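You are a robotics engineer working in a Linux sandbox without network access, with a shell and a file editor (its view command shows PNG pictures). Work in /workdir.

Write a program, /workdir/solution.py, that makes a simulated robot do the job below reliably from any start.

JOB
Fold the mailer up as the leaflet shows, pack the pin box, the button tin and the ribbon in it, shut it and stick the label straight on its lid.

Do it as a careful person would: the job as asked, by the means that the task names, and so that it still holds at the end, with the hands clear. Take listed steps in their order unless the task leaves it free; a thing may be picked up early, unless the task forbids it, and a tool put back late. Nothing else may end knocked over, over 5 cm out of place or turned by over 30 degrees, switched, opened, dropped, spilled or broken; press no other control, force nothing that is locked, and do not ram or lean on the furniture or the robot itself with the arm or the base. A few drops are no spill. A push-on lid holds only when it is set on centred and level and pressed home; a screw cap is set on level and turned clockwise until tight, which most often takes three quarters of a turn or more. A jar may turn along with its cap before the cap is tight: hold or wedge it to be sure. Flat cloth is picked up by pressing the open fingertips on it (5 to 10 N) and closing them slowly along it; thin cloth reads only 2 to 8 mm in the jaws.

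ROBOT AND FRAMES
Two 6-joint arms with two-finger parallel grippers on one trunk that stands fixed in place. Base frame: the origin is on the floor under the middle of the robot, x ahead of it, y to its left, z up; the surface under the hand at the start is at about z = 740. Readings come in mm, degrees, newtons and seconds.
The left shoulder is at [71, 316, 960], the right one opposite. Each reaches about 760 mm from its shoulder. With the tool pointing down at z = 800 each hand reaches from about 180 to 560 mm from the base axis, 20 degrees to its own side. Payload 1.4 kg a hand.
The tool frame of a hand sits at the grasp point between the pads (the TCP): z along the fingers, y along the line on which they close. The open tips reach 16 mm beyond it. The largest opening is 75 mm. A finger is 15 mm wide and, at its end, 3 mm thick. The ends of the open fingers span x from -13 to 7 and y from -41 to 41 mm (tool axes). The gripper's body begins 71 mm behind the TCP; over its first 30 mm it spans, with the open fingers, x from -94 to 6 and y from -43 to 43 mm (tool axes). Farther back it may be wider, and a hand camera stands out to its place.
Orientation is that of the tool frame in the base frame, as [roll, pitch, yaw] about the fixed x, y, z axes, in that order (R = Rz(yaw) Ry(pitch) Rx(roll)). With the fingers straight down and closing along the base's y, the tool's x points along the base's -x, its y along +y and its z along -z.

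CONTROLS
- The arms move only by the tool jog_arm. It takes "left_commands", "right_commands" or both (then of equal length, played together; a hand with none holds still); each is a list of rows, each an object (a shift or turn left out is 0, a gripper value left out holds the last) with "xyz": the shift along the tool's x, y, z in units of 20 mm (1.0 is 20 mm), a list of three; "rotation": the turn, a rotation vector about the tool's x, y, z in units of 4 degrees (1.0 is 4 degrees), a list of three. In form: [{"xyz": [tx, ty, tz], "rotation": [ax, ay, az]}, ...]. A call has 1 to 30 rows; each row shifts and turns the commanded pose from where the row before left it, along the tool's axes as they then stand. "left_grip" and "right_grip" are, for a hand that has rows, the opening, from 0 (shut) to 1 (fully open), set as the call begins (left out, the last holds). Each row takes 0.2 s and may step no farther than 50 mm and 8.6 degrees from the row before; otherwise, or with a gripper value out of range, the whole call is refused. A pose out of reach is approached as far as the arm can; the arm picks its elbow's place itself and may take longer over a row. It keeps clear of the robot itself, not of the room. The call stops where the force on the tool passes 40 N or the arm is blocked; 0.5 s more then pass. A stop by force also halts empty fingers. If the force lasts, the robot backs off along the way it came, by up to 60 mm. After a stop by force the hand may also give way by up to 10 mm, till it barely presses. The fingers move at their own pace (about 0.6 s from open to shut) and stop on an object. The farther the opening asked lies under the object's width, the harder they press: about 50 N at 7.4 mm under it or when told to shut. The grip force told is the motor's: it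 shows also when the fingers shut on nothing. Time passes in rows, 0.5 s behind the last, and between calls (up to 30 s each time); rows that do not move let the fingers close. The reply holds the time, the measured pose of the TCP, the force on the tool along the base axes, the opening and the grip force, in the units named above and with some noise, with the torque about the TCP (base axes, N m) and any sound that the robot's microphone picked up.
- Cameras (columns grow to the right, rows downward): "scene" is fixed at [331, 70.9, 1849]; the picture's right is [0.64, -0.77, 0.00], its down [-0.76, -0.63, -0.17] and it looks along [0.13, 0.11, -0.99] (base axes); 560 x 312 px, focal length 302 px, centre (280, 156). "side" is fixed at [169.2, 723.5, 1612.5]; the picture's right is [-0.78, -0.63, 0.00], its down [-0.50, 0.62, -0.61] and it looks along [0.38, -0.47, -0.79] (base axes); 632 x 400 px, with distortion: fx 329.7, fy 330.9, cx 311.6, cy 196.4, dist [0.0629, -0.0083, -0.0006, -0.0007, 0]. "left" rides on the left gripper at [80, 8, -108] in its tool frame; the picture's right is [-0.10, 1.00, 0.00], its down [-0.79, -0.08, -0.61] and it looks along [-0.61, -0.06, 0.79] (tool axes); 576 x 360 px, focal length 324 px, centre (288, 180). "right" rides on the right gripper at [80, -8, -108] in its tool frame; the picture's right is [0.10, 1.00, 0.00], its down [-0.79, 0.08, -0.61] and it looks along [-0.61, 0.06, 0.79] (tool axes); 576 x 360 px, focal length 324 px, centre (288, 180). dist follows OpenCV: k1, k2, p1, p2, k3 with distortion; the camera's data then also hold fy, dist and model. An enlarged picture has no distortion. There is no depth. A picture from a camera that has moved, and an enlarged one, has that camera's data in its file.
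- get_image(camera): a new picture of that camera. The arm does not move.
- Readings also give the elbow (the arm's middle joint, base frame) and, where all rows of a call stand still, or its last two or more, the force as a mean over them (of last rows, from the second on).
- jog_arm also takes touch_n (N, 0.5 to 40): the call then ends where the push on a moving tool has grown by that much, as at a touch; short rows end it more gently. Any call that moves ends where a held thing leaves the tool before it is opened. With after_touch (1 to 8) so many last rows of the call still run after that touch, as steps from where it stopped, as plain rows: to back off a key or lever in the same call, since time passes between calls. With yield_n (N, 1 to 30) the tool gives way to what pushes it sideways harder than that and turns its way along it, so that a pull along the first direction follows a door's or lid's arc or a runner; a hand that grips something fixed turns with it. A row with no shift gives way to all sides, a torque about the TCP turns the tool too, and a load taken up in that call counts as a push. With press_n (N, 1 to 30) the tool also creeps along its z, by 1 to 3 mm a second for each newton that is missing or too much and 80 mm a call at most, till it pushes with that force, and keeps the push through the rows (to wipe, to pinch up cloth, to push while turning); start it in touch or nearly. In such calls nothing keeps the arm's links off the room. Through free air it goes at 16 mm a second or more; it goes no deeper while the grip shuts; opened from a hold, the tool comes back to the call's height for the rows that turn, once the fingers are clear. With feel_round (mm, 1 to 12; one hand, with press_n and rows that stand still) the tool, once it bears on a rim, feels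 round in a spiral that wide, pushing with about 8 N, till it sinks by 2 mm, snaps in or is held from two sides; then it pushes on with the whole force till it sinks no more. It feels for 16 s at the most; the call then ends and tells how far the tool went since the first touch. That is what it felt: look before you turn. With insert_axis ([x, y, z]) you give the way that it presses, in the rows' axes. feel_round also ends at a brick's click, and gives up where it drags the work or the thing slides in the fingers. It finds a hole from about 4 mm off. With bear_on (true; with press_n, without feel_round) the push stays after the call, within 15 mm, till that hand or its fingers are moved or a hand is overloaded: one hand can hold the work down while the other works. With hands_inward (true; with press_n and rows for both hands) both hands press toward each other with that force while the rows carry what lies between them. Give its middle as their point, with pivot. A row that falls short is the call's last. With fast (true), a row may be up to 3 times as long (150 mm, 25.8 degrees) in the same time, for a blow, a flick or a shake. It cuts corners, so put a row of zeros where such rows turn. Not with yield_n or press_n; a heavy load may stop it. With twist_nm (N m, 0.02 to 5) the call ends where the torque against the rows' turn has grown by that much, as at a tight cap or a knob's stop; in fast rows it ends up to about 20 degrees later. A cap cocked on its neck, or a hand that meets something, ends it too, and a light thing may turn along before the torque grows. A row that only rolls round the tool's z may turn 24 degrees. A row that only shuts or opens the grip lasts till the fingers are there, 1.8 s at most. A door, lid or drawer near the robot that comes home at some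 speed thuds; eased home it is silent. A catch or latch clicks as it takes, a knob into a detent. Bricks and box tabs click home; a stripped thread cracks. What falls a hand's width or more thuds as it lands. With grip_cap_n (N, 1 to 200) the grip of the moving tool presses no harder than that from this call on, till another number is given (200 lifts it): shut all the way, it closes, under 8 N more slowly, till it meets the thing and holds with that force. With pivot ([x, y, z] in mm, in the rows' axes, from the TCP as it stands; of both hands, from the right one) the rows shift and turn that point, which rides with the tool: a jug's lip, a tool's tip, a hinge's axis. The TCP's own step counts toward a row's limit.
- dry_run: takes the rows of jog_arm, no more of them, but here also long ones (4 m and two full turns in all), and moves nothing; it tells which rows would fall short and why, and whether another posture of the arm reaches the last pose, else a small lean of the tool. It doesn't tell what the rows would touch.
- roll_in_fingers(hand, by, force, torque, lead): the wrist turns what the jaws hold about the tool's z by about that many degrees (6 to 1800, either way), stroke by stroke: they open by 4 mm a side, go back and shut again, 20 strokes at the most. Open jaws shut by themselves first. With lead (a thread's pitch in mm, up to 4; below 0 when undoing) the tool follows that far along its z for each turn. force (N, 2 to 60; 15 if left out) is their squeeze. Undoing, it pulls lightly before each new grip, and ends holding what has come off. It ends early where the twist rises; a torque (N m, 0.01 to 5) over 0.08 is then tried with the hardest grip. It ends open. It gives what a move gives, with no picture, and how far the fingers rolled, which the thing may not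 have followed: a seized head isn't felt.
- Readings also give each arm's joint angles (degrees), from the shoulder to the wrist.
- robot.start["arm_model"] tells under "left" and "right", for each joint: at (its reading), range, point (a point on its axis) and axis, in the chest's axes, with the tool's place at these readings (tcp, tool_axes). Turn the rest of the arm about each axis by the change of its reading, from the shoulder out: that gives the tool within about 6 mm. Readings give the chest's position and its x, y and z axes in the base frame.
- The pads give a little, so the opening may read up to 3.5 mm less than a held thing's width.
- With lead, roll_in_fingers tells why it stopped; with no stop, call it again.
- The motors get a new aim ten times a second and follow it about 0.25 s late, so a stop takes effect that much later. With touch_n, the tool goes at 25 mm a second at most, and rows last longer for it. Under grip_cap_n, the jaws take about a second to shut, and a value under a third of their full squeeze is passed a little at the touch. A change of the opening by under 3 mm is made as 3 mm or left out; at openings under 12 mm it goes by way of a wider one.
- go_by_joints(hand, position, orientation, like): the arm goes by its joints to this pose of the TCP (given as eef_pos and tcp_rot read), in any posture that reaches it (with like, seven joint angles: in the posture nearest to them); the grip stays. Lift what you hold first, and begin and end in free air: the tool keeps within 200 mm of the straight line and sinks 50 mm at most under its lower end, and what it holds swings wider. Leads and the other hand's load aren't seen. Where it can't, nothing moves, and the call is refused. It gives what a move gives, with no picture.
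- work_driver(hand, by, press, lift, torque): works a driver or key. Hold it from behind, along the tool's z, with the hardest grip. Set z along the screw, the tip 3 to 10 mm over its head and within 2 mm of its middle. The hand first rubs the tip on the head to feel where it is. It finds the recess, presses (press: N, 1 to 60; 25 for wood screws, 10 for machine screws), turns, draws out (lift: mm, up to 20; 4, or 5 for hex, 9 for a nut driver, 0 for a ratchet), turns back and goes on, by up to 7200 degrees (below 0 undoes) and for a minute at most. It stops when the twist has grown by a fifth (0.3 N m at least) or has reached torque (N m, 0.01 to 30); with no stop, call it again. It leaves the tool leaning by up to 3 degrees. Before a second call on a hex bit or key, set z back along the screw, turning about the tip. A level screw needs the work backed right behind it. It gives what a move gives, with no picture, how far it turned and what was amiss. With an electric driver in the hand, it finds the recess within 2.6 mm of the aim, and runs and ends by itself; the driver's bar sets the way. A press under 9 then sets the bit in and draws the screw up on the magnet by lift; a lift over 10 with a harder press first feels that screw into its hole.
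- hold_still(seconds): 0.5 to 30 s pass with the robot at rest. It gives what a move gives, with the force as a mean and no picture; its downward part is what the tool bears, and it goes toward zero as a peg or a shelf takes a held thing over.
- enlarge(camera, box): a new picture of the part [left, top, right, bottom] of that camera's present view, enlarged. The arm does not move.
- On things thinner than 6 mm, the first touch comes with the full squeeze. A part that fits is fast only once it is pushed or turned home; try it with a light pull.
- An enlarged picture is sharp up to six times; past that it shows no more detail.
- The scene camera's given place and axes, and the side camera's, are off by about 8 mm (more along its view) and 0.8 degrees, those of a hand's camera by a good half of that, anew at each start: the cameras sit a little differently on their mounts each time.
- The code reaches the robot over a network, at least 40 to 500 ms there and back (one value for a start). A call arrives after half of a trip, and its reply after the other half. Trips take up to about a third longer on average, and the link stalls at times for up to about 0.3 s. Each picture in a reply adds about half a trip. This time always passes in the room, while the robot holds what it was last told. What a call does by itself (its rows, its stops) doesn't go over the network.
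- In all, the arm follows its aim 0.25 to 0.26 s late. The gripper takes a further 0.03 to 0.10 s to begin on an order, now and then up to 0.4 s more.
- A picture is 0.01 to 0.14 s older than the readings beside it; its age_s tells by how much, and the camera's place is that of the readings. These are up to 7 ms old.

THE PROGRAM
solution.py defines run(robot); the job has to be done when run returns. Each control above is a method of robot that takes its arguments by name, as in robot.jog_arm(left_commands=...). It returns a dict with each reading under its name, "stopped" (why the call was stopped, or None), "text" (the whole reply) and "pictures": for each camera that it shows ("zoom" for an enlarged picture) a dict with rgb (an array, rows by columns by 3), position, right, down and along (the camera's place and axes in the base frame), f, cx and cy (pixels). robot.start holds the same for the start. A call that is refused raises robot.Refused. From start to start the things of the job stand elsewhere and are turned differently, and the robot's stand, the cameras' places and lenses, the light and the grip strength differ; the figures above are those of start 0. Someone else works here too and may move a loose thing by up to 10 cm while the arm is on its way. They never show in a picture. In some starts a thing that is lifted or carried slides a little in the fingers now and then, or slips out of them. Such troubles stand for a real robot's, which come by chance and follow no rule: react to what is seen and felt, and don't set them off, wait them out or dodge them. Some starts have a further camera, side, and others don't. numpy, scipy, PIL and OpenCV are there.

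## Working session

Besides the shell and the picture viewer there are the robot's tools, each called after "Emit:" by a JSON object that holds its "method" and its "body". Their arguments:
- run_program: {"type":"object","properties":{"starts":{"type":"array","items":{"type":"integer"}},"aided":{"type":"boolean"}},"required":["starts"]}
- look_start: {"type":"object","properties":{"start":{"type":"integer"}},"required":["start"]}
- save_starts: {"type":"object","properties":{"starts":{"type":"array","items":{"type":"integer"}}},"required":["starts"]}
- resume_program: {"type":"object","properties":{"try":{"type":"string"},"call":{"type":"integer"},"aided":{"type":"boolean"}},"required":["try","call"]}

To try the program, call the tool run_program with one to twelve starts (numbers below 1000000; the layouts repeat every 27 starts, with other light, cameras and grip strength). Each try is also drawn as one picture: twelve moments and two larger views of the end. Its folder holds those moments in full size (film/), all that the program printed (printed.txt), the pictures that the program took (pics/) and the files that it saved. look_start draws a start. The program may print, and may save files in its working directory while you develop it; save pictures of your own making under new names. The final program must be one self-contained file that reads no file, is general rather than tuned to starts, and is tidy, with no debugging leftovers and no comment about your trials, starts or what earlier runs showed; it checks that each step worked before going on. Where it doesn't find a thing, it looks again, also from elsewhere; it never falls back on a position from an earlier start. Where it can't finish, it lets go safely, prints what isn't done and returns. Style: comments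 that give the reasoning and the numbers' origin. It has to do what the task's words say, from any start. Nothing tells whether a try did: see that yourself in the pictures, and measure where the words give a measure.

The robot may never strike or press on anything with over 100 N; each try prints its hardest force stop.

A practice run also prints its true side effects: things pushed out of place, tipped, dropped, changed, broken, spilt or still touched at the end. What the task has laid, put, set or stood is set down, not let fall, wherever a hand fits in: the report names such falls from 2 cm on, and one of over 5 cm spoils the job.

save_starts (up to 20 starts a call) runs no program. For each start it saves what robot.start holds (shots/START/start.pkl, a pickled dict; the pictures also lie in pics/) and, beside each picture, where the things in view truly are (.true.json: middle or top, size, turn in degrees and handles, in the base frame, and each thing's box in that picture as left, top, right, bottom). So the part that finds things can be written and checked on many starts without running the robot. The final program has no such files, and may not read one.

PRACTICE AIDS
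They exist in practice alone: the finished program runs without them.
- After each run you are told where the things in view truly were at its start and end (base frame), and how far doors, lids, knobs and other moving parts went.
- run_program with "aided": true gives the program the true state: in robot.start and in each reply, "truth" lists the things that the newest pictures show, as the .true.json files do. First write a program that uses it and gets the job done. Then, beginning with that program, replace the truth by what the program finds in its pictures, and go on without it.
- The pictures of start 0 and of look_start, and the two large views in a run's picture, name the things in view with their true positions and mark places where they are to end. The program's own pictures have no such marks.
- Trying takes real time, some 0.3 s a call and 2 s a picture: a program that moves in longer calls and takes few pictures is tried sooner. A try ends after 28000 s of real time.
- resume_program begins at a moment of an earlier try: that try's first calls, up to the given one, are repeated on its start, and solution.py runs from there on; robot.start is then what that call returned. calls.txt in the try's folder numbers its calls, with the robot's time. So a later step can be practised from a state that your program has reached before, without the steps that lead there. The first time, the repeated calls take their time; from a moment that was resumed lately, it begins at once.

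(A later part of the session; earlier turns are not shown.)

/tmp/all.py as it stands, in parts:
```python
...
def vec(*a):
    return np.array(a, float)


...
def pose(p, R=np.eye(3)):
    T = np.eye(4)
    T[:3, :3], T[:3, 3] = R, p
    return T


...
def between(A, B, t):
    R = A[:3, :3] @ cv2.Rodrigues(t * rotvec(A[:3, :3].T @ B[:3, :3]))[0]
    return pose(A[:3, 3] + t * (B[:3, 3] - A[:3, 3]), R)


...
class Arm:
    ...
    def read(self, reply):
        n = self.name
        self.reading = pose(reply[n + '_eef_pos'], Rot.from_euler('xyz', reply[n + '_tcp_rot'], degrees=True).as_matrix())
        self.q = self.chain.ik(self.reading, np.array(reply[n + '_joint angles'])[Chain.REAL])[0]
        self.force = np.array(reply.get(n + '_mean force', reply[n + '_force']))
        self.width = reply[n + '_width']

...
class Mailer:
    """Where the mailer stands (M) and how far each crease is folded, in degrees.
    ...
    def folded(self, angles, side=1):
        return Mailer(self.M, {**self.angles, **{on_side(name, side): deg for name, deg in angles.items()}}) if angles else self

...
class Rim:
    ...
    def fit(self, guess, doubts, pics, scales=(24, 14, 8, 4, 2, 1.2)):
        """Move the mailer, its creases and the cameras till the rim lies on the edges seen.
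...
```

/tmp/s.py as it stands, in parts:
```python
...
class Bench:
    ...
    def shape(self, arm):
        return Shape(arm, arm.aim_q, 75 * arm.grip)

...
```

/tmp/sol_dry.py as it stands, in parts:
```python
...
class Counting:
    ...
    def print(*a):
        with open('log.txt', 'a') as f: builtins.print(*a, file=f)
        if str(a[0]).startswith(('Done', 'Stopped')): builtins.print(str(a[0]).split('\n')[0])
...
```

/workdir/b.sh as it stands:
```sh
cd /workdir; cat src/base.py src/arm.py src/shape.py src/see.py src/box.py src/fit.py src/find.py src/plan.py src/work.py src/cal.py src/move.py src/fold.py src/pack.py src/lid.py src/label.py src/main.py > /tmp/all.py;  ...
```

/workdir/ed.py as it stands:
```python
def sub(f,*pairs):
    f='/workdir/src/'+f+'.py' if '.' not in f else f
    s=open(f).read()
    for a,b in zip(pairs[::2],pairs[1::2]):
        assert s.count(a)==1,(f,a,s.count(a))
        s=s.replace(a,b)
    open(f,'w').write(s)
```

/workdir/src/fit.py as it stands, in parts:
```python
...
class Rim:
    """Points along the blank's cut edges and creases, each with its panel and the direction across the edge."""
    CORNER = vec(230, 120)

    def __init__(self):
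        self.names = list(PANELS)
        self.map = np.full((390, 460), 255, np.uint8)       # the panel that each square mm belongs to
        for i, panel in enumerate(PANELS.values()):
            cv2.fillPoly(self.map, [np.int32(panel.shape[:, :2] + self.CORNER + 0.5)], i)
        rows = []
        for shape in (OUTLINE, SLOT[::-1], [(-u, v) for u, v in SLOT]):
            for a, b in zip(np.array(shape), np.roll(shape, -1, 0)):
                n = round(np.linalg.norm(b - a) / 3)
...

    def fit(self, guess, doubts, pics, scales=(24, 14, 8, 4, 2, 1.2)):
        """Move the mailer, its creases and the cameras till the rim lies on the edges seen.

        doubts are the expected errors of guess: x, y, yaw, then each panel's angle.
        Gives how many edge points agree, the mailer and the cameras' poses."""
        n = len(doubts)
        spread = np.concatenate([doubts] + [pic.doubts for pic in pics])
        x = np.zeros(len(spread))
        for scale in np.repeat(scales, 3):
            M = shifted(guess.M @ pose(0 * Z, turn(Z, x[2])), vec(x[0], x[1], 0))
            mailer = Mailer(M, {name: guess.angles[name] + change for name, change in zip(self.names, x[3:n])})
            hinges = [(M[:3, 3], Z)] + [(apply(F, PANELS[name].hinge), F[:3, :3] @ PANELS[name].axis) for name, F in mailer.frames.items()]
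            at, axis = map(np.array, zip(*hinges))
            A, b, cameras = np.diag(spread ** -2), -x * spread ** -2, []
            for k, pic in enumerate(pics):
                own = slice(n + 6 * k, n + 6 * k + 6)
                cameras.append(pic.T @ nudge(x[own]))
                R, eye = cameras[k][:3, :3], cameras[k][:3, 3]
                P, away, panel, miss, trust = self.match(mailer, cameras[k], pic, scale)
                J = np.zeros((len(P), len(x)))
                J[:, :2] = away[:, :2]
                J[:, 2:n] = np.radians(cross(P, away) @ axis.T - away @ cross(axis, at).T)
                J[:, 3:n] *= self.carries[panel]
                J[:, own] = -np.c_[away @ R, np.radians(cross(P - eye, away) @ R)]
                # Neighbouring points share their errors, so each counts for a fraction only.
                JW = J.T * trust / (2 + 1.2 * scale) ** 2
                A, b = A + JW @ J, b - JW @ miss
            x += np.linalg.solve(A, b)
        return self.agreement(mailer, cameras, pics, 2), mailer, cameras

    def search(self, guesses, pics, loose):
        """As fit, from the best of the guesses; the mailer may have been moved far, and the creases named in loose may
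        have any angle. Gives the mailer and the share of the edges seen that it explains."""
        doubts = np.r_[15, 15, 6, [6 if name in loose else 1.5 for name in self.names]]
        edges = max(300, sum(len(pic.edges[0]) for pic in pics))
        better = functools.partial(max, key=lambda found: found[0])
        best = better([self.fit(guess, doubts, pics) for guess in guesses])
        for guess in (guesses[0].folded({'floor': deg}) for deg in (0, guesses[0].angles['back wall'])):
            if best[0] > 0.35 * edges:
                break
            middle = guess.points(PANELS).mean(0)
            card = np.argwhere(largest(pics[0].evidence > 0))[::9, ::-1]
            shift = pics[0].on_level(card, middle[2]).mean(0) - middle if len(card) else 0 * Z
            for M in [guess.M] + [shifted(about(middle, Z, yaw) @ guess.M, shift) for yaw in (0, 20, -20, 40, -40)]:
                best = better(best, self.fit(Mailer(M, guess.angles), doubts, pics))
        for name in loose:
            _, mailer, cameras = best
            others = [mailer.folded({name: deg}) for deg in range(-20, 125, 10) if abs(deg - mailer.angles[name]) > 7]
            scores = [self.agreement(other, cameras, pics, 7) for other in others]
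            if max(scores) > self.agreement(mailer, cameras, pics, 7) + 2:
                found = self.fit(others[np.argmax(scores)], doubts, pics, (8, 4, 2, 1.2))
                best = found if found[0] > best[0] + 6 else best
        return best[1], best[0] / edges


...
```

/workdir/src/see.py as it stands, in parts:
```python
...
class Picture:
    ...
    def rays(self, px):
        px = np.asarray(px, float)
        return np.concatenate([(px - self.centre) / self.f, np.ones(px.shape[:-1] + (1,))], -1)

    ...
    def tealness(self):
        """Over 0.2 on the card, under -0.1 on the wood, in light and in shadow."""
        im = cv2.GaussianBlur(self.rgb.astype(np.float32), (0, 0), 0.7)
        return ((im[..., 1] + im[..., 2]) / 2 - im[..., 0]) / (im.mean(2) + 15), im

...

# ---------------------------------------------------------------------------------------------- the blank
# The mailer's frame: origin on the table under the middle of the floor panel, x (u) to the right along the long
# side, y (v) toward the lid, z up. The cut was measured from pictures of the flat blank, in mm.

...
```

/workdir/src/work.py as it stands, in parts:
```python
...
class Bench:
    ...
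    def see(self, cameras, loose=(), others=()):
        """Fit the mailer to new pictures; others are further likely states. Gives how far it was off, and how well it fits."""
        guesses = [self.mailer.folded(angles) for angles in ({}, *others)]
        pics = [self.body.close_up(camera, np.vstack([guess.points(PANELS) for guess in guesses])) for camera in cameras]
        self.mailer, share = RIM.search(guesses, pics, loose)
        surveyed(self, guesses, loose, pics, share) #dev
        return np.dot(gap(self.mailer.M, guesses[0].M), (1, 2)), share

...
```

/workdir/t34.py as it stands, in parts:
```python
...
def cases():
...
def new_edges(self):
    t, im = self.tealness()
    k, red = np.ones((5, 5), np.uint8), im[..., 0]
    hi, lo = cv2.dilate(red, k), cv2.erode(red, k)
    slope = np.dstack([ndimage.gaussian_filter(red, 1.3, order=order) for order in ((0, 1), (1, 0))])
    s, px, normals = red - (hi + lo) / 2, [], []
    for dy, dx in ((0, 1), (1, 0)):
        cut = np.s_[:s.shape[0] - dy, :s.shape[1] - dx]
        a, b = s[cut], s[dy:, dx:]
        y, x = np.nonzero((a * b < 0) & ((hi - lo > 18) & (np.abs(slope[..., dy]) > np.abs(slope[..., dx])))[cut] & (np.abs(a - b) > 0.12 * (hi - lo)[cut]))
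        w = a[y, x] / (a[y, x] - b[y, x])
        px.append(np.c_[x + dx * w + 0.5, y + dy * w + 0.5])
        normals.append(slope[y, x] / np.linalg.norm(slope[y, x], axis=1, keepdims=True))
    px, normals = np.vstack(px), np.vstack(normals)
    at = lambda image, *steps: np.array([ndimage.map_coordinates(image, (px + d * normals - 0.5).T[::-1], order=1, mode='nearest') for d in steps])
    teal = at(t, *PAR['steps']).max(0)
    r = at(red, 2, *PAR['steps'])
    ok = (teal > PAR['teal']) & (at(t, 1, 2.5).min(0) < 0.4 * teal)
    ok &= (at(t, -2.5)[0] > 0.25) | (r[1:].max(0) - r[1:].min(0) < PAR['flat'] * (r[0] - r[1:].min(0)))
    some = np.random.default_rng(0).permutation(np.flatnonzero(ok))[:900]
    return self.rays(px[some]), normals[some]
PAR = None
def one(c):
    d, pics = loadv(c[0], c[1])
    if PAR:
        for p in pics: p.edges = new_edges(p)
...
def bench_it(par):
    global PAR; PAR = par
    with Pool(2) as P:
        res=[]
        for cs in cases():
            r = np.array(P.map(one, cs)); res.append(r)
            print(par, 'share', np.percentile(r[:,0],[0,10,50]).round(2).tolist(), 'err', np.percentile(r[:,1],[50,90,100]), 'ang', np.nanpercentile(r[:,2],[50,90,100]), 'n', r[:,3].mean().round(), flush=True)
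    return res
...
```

View /workdir/m1.png

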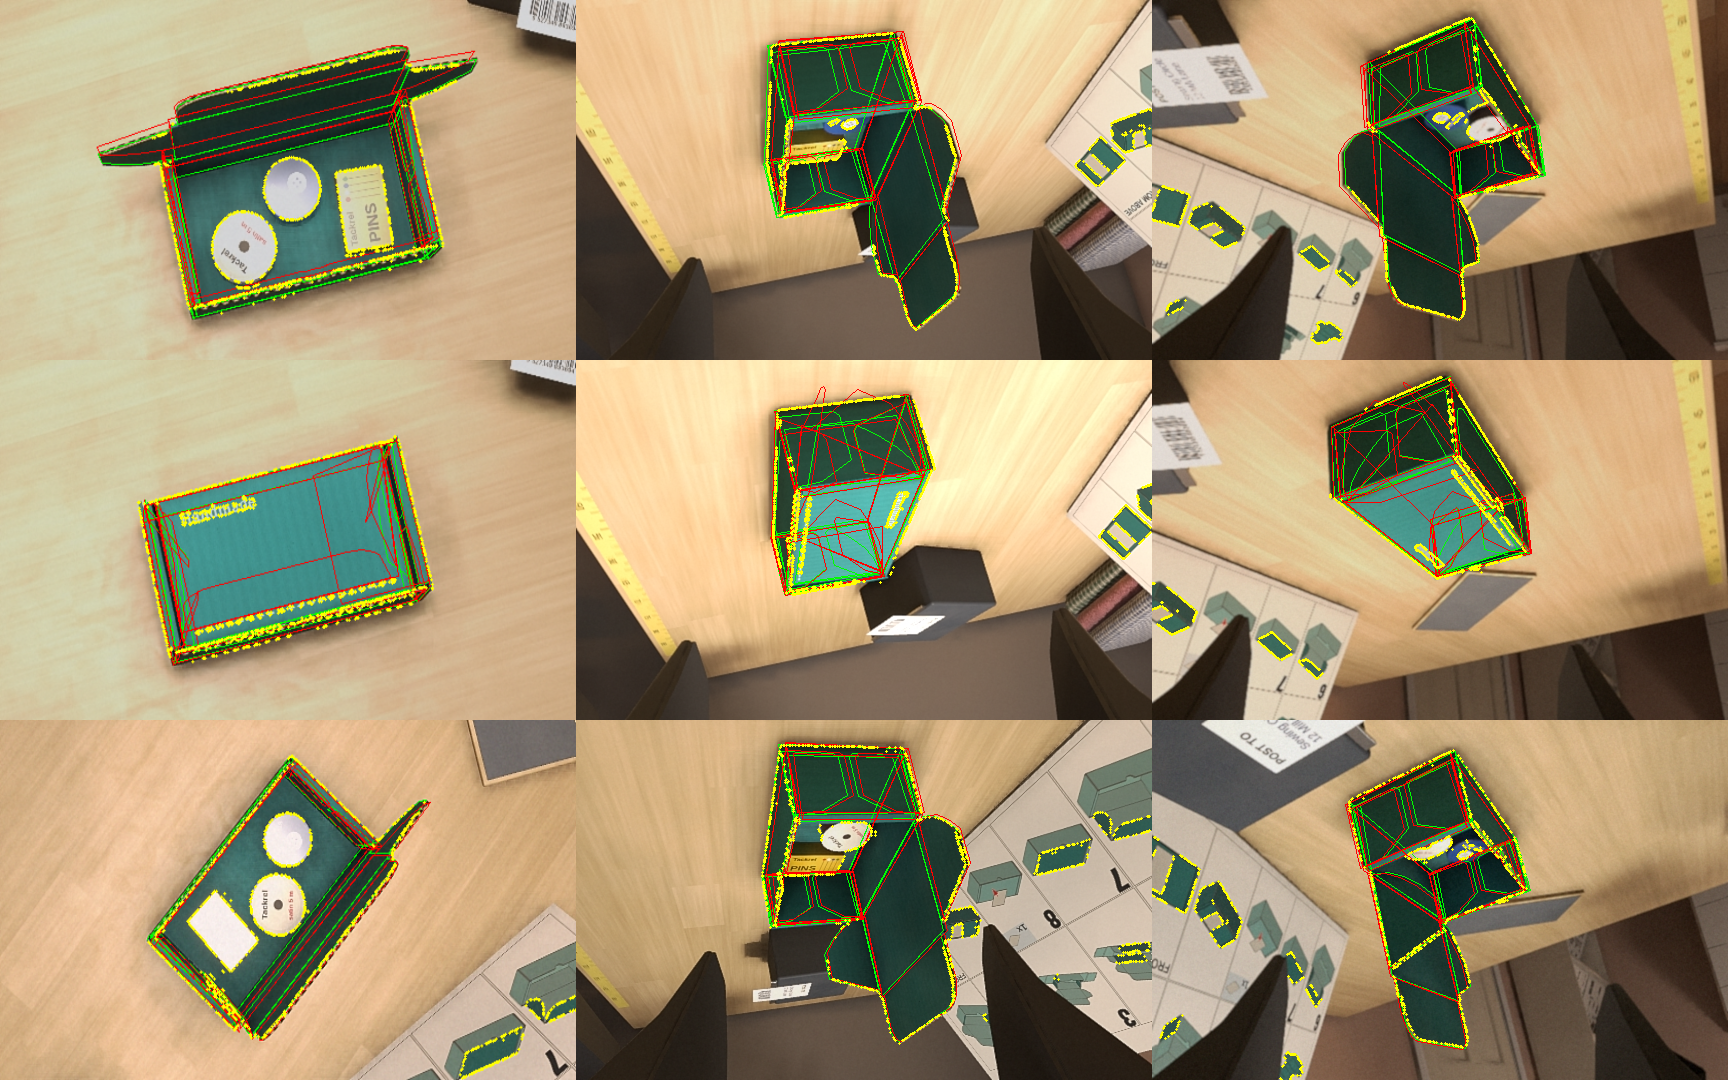

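```bash
cd /workdir && cat src/lid.py src/label.py
```

```text
# ---------------------------------------------------------------------------------------------- shutting

class FoldWing(Step):
    """Shut fingers sweep a wing in. It has to stay within a few degrees of square, or it lands on the side wall or
    on the contents; its crease has no stop, so the last degrees are made in small steps."""
    NAME = 'right lid wing'

    def __init__(self, bench, arm):
        super().__init__(bench, f'fold the {arm.name} lid wing')
        self.arm, self.loose, self.most = arm, [on_side(self.NAME, arm.side)], 154

    def done(self):
        return self.bench.angle(self.NAME, self.arm.side) > 87 - self.made

    def plan(self, bench):
        lid = np.clip(bench.angle('lid'), 0, 20)
        held = bench.supposing(angles={'lid': lid})
        crease = Crease(held.mailer, self.NAME, self.arm.side, 157, depth=10)

        def make(first, last, tilt, roll):
            def at(deg, radius, share=0):
                toward = np.interp(deg, [0, self.most], [first, last])
                key = crease.key(deg, radius, lean(toward, tilt, toward + roll))
                return key.moved(0, push=share * key.push)
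            behind = at(crease.rest, 40).moved(-16 * crease.outward(crease.rest + 90))
            sweep = [at(deg, 41, 0.45) for deg in np.linspace(crease.rest, self.most - 6, 8)]
            home = [at(deg, radius).moved(0, angles={self.NAME: max(deg, 92)}) for deg, radius in ((125, 40), (95, 41), (65, 46))]
            return [behind.back(45), behind] + sweep + home + [home[-1].back(45)]

        strokes = variants([self.arm], make, [self.NAME], first=around(0, 10, 1, 1), last=around(-25, 10, 2, 1), tilt=around(60, 8, 2, 1), roll=around(0, 30, 3, 0))
        return held.plan_pair(strokes, lambda arm: by_lid(bench, arm, lid, 7))

    def do(self, stroke, holder):
        bench, keys = self.bench, stroke.keys
        with bench.gripped(holder):
            bench.approach(stroke)
            bench.poise(stroke, keys[1])
            bench.go(stroke, *keys[2:10], mm=10)
            self.most += 4
            Crease(bench.mailer, self.NAME, stroke.side, 157, depth=10).urge(bench, stroke, keys[9], self.most)
            bench.go(stroke, *keys[10:], mm=10)
            bench.expect({self.NAME: 93}, stroke.side)


class FoldFlap(Step):
    """The jaws turn the flap forward. The hand can go no lower than level, so the lid is bent back meanwhile."""
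    loose = ('tuck flap', 'lid')

    def done(self):
        return self.bench.angle('tuck flap') > 62 - 3 * self.made

    def plan(self, bench):
        def make(u, slant, most):
            turned = [by_flap(u, 226, slant, -0.28 * deg, deg).moved(0, push=vec(0, 1, -2) * deg / 55) for deg in np.linspace(rest, most, 7)[1:]]
            first, last = by_flap(u, 226, slant, bench.angle('lid'), rest), by_flap(u, 226, slant, 0, stays(most))
            opened = [key.moved(0, width=30) for key in (first, last)]
            return [opened[0].back(55), opened[0], first] + turned + [last, opened[1], opened[1].back(50)]

        rest = bench.angle('tuck flap')
        strokes = variants(bench.body.arms, make, ['tuck flap'], u=around(10, 15, 0, 2), slant=around(8, 12, 0, 3), most=around(116, 8, 2, 0, 3))
        return bench.plan_pair(strokes, on_side_wall)

    def do(self, stroke, holder):
        bench, keys = self.bench, stroke.keys
        with bench.pressed(holder):
            bench.approach(stroke)
            bench.poise(stroke, keys[1])
            bench.pinch(stroke, keys[2])
            bench.go(stroke, *keys[3:9], squeeze=CARD)
            bench.body.wait(SETTING)
            peek(bench, f'{keys[8].point}', stroke) #dev
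            bench.go(stroke, keys[9], squeeze=CARD)
            bench.go(stroke, keys[10], *keys[10:])
            bench.expect(keys[-1].angles)


def astride(lid, flap, u, pitch, out=35):
    """One fingertip lies on the lid, 22 mm from the flap's crease, and the other that far out on the flap."""
    A, B = lid_frame(lid), lid_frame(lid, flap)
    a, b = apply(A, (u, 183, 0)), apply(B, (u, 205 + out, 0))
    roll = turn(X, max(-8, heading((a - b)[1:])))
    R = roll @ lean(0, pitch, 0)
    push = np.clip(lid / 20, 0, 2) * A[:3, 2] + max(0, flap - 70) / 20 * B[:3, 2]
    return Key(b + 6 * sin(pitch) * roll[:, 2], R, np.linalg.norm(a - b), finger_toward(R, -roll[:, 1]), push, {'lid': lid, 'tuck flap': flap})


def on_lid(lid, u, pitch, force):
    """The jaws are level, and the rear fingertip presses on the lid."""
    F, R = lid_frame(lid), lean(0, pitch, 0)
    return Key(apply(F, (u, 183, 0)) + 6 * sin(pitch) * Z, R, 40, finger_toward(R, Y), force * F[:3, 2], {'lid': lid, 'tuck flap': 180 - lid})


class Shut(Step):
    """One finger brings the lid down while the other bends the flap in. The flap clears the front wall only when it is
    bent to 107 degrees, and reaches that wall with the lid at 57. A lid that is not tucked in springs up again."""
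    loose, others, flush = ['lid'], [{'lid': lid, 'tuck flap': 72} for lid in (0, 25, 50)], False

    def done(self):
        return self.flush and self.bench.angle('lid') > 84

    def plan(self, bench):
        lid, flap = bench.angle('lid'), bench.angle('tuck flap')

        def make(**how):
            above = astride(lid, flap, out=28, **how).moved(8 * Z, push=0 * Z, width=62)
            keys = [above.moved(vec(0, -25, 50)), above, astride(max(lid, 8), 82, out=32, **how).moved(0, width=62)]
            steps = (20, 88), (32, 90), (44, 92), (45, 102), (46, 112), (47, 122), (55, 122), (63, 122)
            keys += [astride(max(lid, deg), bent, **how) for deg, bent in steps]
            home = [on_lid(max(lid, deg), force=force, **how) for deg, force in ((70, 3), (80, 4), (90, 5), (90, 14))]
            return (keys if lid < 65 else [home[0].back(45), home[0].back(8)]) + home + [home[-1].moved(z * Z, push=0 * Z) for z in (0, 45)]

        strokes = variants(bench.body.arms, make, ['tuck flap', 'front wall', 'lid'], u=around(0, 20, 0, 2), pitch=around(30, 8, 2, 2))
        return bench.plan_pair(strokes, on_side_wall)

    def do(self, stroke, holder):
        bench, keys = self.bench, stroke.keys
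        with bench.pressed(holder):
            bench.approach(stroke)
            bench.poise(stroke, keys[1])
            bench.go(stroke, keys[2], mm=8)
            if not bench.insist(stroke, *keys[3:-6], grip_cap_n=10):
                raise Trouble('the lid met something on its way down')
            for key in keys[-6:-2]:
                bench.go(stroke, key, mm=8)
            # A flap or wing that stood on the contents would leave the fingertip 9 mm higher.
            self.flush = bench.fingertip(stroke, key.finger)[2] < key.point[2] + 4.5
            peek(bench, f'{key.point} {key.push}', stroke, key.finger) #dev
            bench.go(stroke, *keys[-2:], mm=8)
            bench.expect({'lid': 90, 'tuck flap': 90})


# ---------------------------------------------------------------------------------------------- the label

BITE = 13               # how far the jaws reach over the label's free end, of the 20 mm that overhang the feeder
DROOP = 4               # degrees by which it hangs below the line of the fingers
GRIPS = {(camera, slant): abs(slant) / 10 + (camera < 0) for slant in (0, 15, -15, 30, -30) for camera in (1, -1)}      # with their costs


def by_label(F, y, z, dip, grip, width=0):
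    """The fingers point about along the label (its frame is F), and dip; the arm does not reach it with level ones."""
    camera, slant = grip
    return Key(apply(F, (0, y, z)), F[:3, :3] @ turn(X, -dip) @ axes(way(90 + slant), camera * way(slant)), width)


def on_label(arms, places, width, **ranges):
    """The fingertips press on the label at each of these places (v), lifting in between."""
    def make(toward, tilt, roll):
        R = lean(toward, tilt, toward + roll)
        downs = [Key((0, v, LID_TOP + 6 * sin(tilt)), R, width) for v in places]
        keys = [key for down in downs for key in (down.moved(9 * Z), down, down.moved(0, push=-12 * Z), down, down.moved(9 * Z))]
        return [keys[0].back(45)] + keys + [keys[-1].back(45)]

    return variants(arms, make, ['lid'], **ranges)


def label_on_lid(bench):
    """The label's pose on the lid, or None if it is not seen there."""
    F = bench.mailer.M @ pose(LID_TOP * Z)
    for camera in ('scene', 'left', 'right'):
        T = bench.inspect('label', camera, F, 40)
        if T is not None:
            return inv(F) @ T


class LayLabel(Step):
    """One hand peels the label off the feeder and lays it on the lid, far end first. The other pins it down there,
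    or its glue would keep it on the finger."""
    tries, laid = 3, False

    def done(self):
        return self.laid

    def look(self):
        super().look()
        self.laid = label_on_lid(self.bench) is not None

    def plan_taking(self, T, grip):
        def make(dip, grip, T=T):
            F = inv(self.bench.mailer.M) @ T
            opened = by_label(F, BITE - 40, 0, dip, grip, 30)
            return [opened.back(45), opened] + [by_label(F, BITE - 40 + y, z, dip, grip) for y, z in ((0, 0), (5, 25), (14, 50), (0, 90))]

        strokes = variants(self.bench.body.arms, make, ['label', 'feeder'], side=1, dip=around(30, 5, 0, 6), grip={grip: GRIPS[grip]})
        for stroke in strokes:
            stroke.cost += max(0, stroke.arm.side * T[1, 3] / 40)
        return self.bench.plan(strokes)

    @staticmethod
    def plan_laying(arm, grip, bench):
        def make(dip, grip, slip=np.eye(4)):
            F, free = pose(LID_TOP * Z), 80 - BITE
            touch = vec(38 - free * cos(dip + DROOP), free * sin(dip + DROOP))
            keys = [by_label(F, *place, dip, grip) for place in (touch + (0, 40), touch + (0, 8), touch, (BITE - 38, 19), (BITE - 41, 6))]
            keys = [key.moved(key.R @ slip[:3, 3], R=key.R @ slip[:3, :3]) for key in keys]
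            return keys + [keys[-1].moved(vec(0, v, z), width=10) for v, z in ((0, 3), (-45, 8), (-50, 45))]

        def helpers(other):
            return on_label([other], (25, 2), 0, toward=around(35, 15, 2, 1), tilt=around(38, 8, 1, 1), roll=around(-40, 20, 1, 1))

        return bench.plan_pair(variants([arm], make, ['lid', 'front wall', 'tuck flap'], side=1, dip=around(35, 5, 1, 4), grip={grip: 0}), helpers)

    def attempt(self):
        bench = self.bench
        T, best = find_label(bench, bench.where('label')), NO_PLAN
        # The grip has to serve for laying too, with the mailer where it is or else turned to suit.
        places = {bench: 0} | {bench.supposing(HANDIEST @ about(0 * Z, Z, deg), things={}): EFFORT + deg / 10 for deg in (0, 20)}
        for grip in GRIPS:
            score, *takes = self.plan_taking(T, grip)
            if score < best[0]:
                best = best_of([best] + [(score + cost + self.plan_laying(takes[0].arm, grip, place)[0], *takes) for place, cost in places.items()])
        take, = strokes_of(best)
        lay, helper = make_room(bench, functools.partial(self.plan_laying, take.arm, take.how['grip']))
        take.revise()
        self.lay(lay, helper, self.peel(take, T))

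    def peel(self, take, T):
        """Gives the label's pose in the tool's frame."""
        bench, arm = self.bench, take.arm
        bench.rest(bench.body.other(arm))
        bench.approach(take)
        bench.body.settle(arm)
        T = bench.inspect('label', arm.name, T, 10, 10)
        if T is None:
            raise Moved('the label was moved')
        take.revise(T=T)
        _, around_it, shut, *peeling = take.keys
        bench.poise(take, around_it)
        bench.go(take, *[shut] * 4)
        bench.go(take, *peeling, mm=4)
        return pose(0 * Z, by_label(np.eye(4), 0, 0, -DROOP, take.how['grip']).R.T) @ pose((40 - BITE) * Y)

    def lay(self, lay, helper, held):
        bench, arm = self.bench, lay.arm
        for _ in range(3):
            try:
                bench.begin(lay, load=40)
                break
            except Moved:
                lay, helper = strokes_of(self.plan_laying(arm, lay.how['grip'], bench))
        bench.body.settle(arm)
        # Against the teal lid the label shows well, and with that how it really sits in the jaws.
        seen = (bench.inspect('label', camera, arm.now @ held, 14, 25) for camera in ('scene', helper.arm.name))
        T = next((T for T in seen if T is not None), None)
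        if T is None:
            raise Trouble('the label is not in the jaws')
        lay.revise(slip=held @ inv(T) @ arm.now)
        bench.poise(lay, lay.keys[1])
        bench.go(lay, *lay.keys[2:5], mm=3)
        lpeek(bench, lay, 'down') #dev
        bench.approach(helper)
        bench.poise(helper, helper.keys[1])
        bench.go(helper, *helper.keys[2:9], mm=4)
        bench.go(lay, *[lay.keys[5]] * 3, lay.keys[6], mm=3)
        bench.go(lay, lay.keys[7])
        bench.go(helper, *helper.keys[9:], mm=8)


class PressLabel(Step):
    """Two fingertips press the label down from end to end."""
    tries, pressed, straight = 2, False, False

    def done(self):
        return self.pressed and self.straight

    def look(self):
        super().look()
        T = label_on_lid(self.bench)
        self.straight = T is not None and abs(wrap(heading(T[:, 0]), 180)) < 8 and np.hypot(*T[:2, 3]) < 15

    def plan(self, bench):
        return bench.plan(on_label(bench.body.arms, (34, 22, 10, -2, -14, -25, -33), 30, toward={-90: 0}, tilt=around(10, 8, 1, 2), roll={0: 0}))

    def do(self, stroke):
        self.bench.begin(stroke)
        self.bench.poise(stroke, stroke.keys[1])
        self.bench.go(stroke, *stroke.keys[2:], mm=8)
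        self.pressed = True
```

```bash
cd /workdir && cat > /tmp/e1.py <<'E'
from ed import sub
s = open('src/see.py').read()
a = s.index('        t, im = self.tealness()\n        k, red = np.ones((5, 5)'); b = s.index('\n\n# ---------------------------------------------------------------------------------------------- the blank')
s = s[:a] + '''        t, im = self.tealness()
        k, red = np.ones((5, 5), np.uint8), im[..., 0]
        hi, lo = cv2.dilate(red, k), cv2.erode(red, k)
        slope = np.dstack([ndimage.gaussian_filter(red, 1.3, order=order) for order in ((0, 1), (1, 0))])
        s, px, normals = red - (hi + lo) / 2, [], []
        for dy, dx in ((0, 1), (1, 0)):
            cut = np.s_[:s.shape[0] - dy, :s.shape[1] - dx]
            a, b, steep = s[cut], s[dy:, dx:], (hi - lo > 18) & (np.abs(slope[..., dy]) > np.abs(slope[..., dx]))
            y, x = np.nonzero((a * b < 0) & steep[cut] & (np.abs(a - b) > 0.12 * (hi - lo)[cut]))
            w = a[y, x] / (a[y, x] - b[y, x])
            px.append(np.c_[x + dx * w + 0.5, y + dy * w + 0.5])
            normals.append(slope[y, x] / np.linalg.norm(slope[y, x], axis=1, keepdims=True))
        px, normals = np.vstack(px), np.vstack(normals)

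        def across(image, *steps):
            return np.array([ndimage.map_coordinates(image, (px + d * normals - 0.5).T[::-1], order=1, mode='nearest') for d in steps])

        # The wood's hue bleeds up to 5 pixels into shaded card, so teal counts from that far in if no other edge lies between.
        teal, inside = across(t, -2.5, -4, -6), across(red, -2.5, -4, -6)
        unbroken = np.ptp(inside, axis=0) < (across(red, 2)[0] - inside.min(0)) / 4
        borders = (teal.max(0) > 0.17) & (across(t, 1, 2.5).min(0) < 0.4 * teal.max(0)) & (unbroken | (teal[0] > 0.25))
        some = np.random.default_rng(0).permutation(np.flatnonzero(borders))[:900]
        return self.rays(px[some]), normals[some]
''' + s[b:]
open('src/see.py','w').write(s)
sub('fit', "scales=(24, 14, 8, 4, 2, 1.2)):", "scales=(24, 14, 8) + FINE):",
 "    CORNER = vec(230, 120)\n", "    CORNER = vec(230, 120)\n    FINE = (4, 2, 1.2)      # mm within which edges count in the last rounds of a fit\n",
 "pics, (8, 4, 2, 1.2))", "pics, (8,) + self.FINE)",
 """        best = better([self.fit(guess, doubts, pics) for guess in guesses])
""", """        best = better([self.fit(guess, doubts, pics) for guess in guesses])
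        # From afar, the edges of the contents draw the front and back walls onto the wrong one of their two faces.
        near = [guesses[0]] + [Mailer(best[1].M @ pose(v * Y), best[1].angles) for v in (-6, 6)]
        best = better([best] + [self.fit(guess, doubts, pics, self.FINE) for guess in near])
""",
 "        return best[1], best[0] / edges", "        # The dashes printed on a shut lid look like the edge of one that has sunk into the box, which it cannot.\n        return best[1].folded({'lid': min(93, best[1].angles['lid'])}), best[0] / edges")
E
PYTHONPATH=. python3 /tmp/e1.py && sh b.sh && cat > t35.py <<'E'
exec(open('t34.py').read().rsplit("if __name__",1)[0])
cs = cases()
for par in [None]:
    res = bench_it(par)
    for c_, r in zip(cs, res):
        for c, x in zip(c_, r):
            if x[0] < 0.2 or x[1] > 3.5 or x[2] > 6: print('   ', c[:2], c[4], x.round(2).tolist())
E
time OMP_NUM_THREADS=1 python3 t35.py
```

```text
None share [-0.01, 0.27, 0.36] err [ 1.   2.5 10. ] ang [1.1 4.5 8.5] n 888.0
None share [0.25, 0.4, 0.56] err [0.6 1.3 2.5] ang [1.5 3.4 4.3] n 896.0
    ('088_start304', 260) True [0.07, 3.93, nan, 803.67]
    ('088_start304', 257) True [0.07, 3.34, nan, 805.33]
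    ('088_start304', 263) True [0.04, 4.25, nan, 802.33]
    ('088_start304', 254) True [-0.01, 9.97, 4.21, 795.0]
    ('090_start298', 1248) True [0.42, 1.36, 8.48, 900.0]
    ('090_start317', 1282) False [0.32, 5.43, nan, 900.0]
real	1m25.154s
user	2m39.485s
sys	0m0.359s
```

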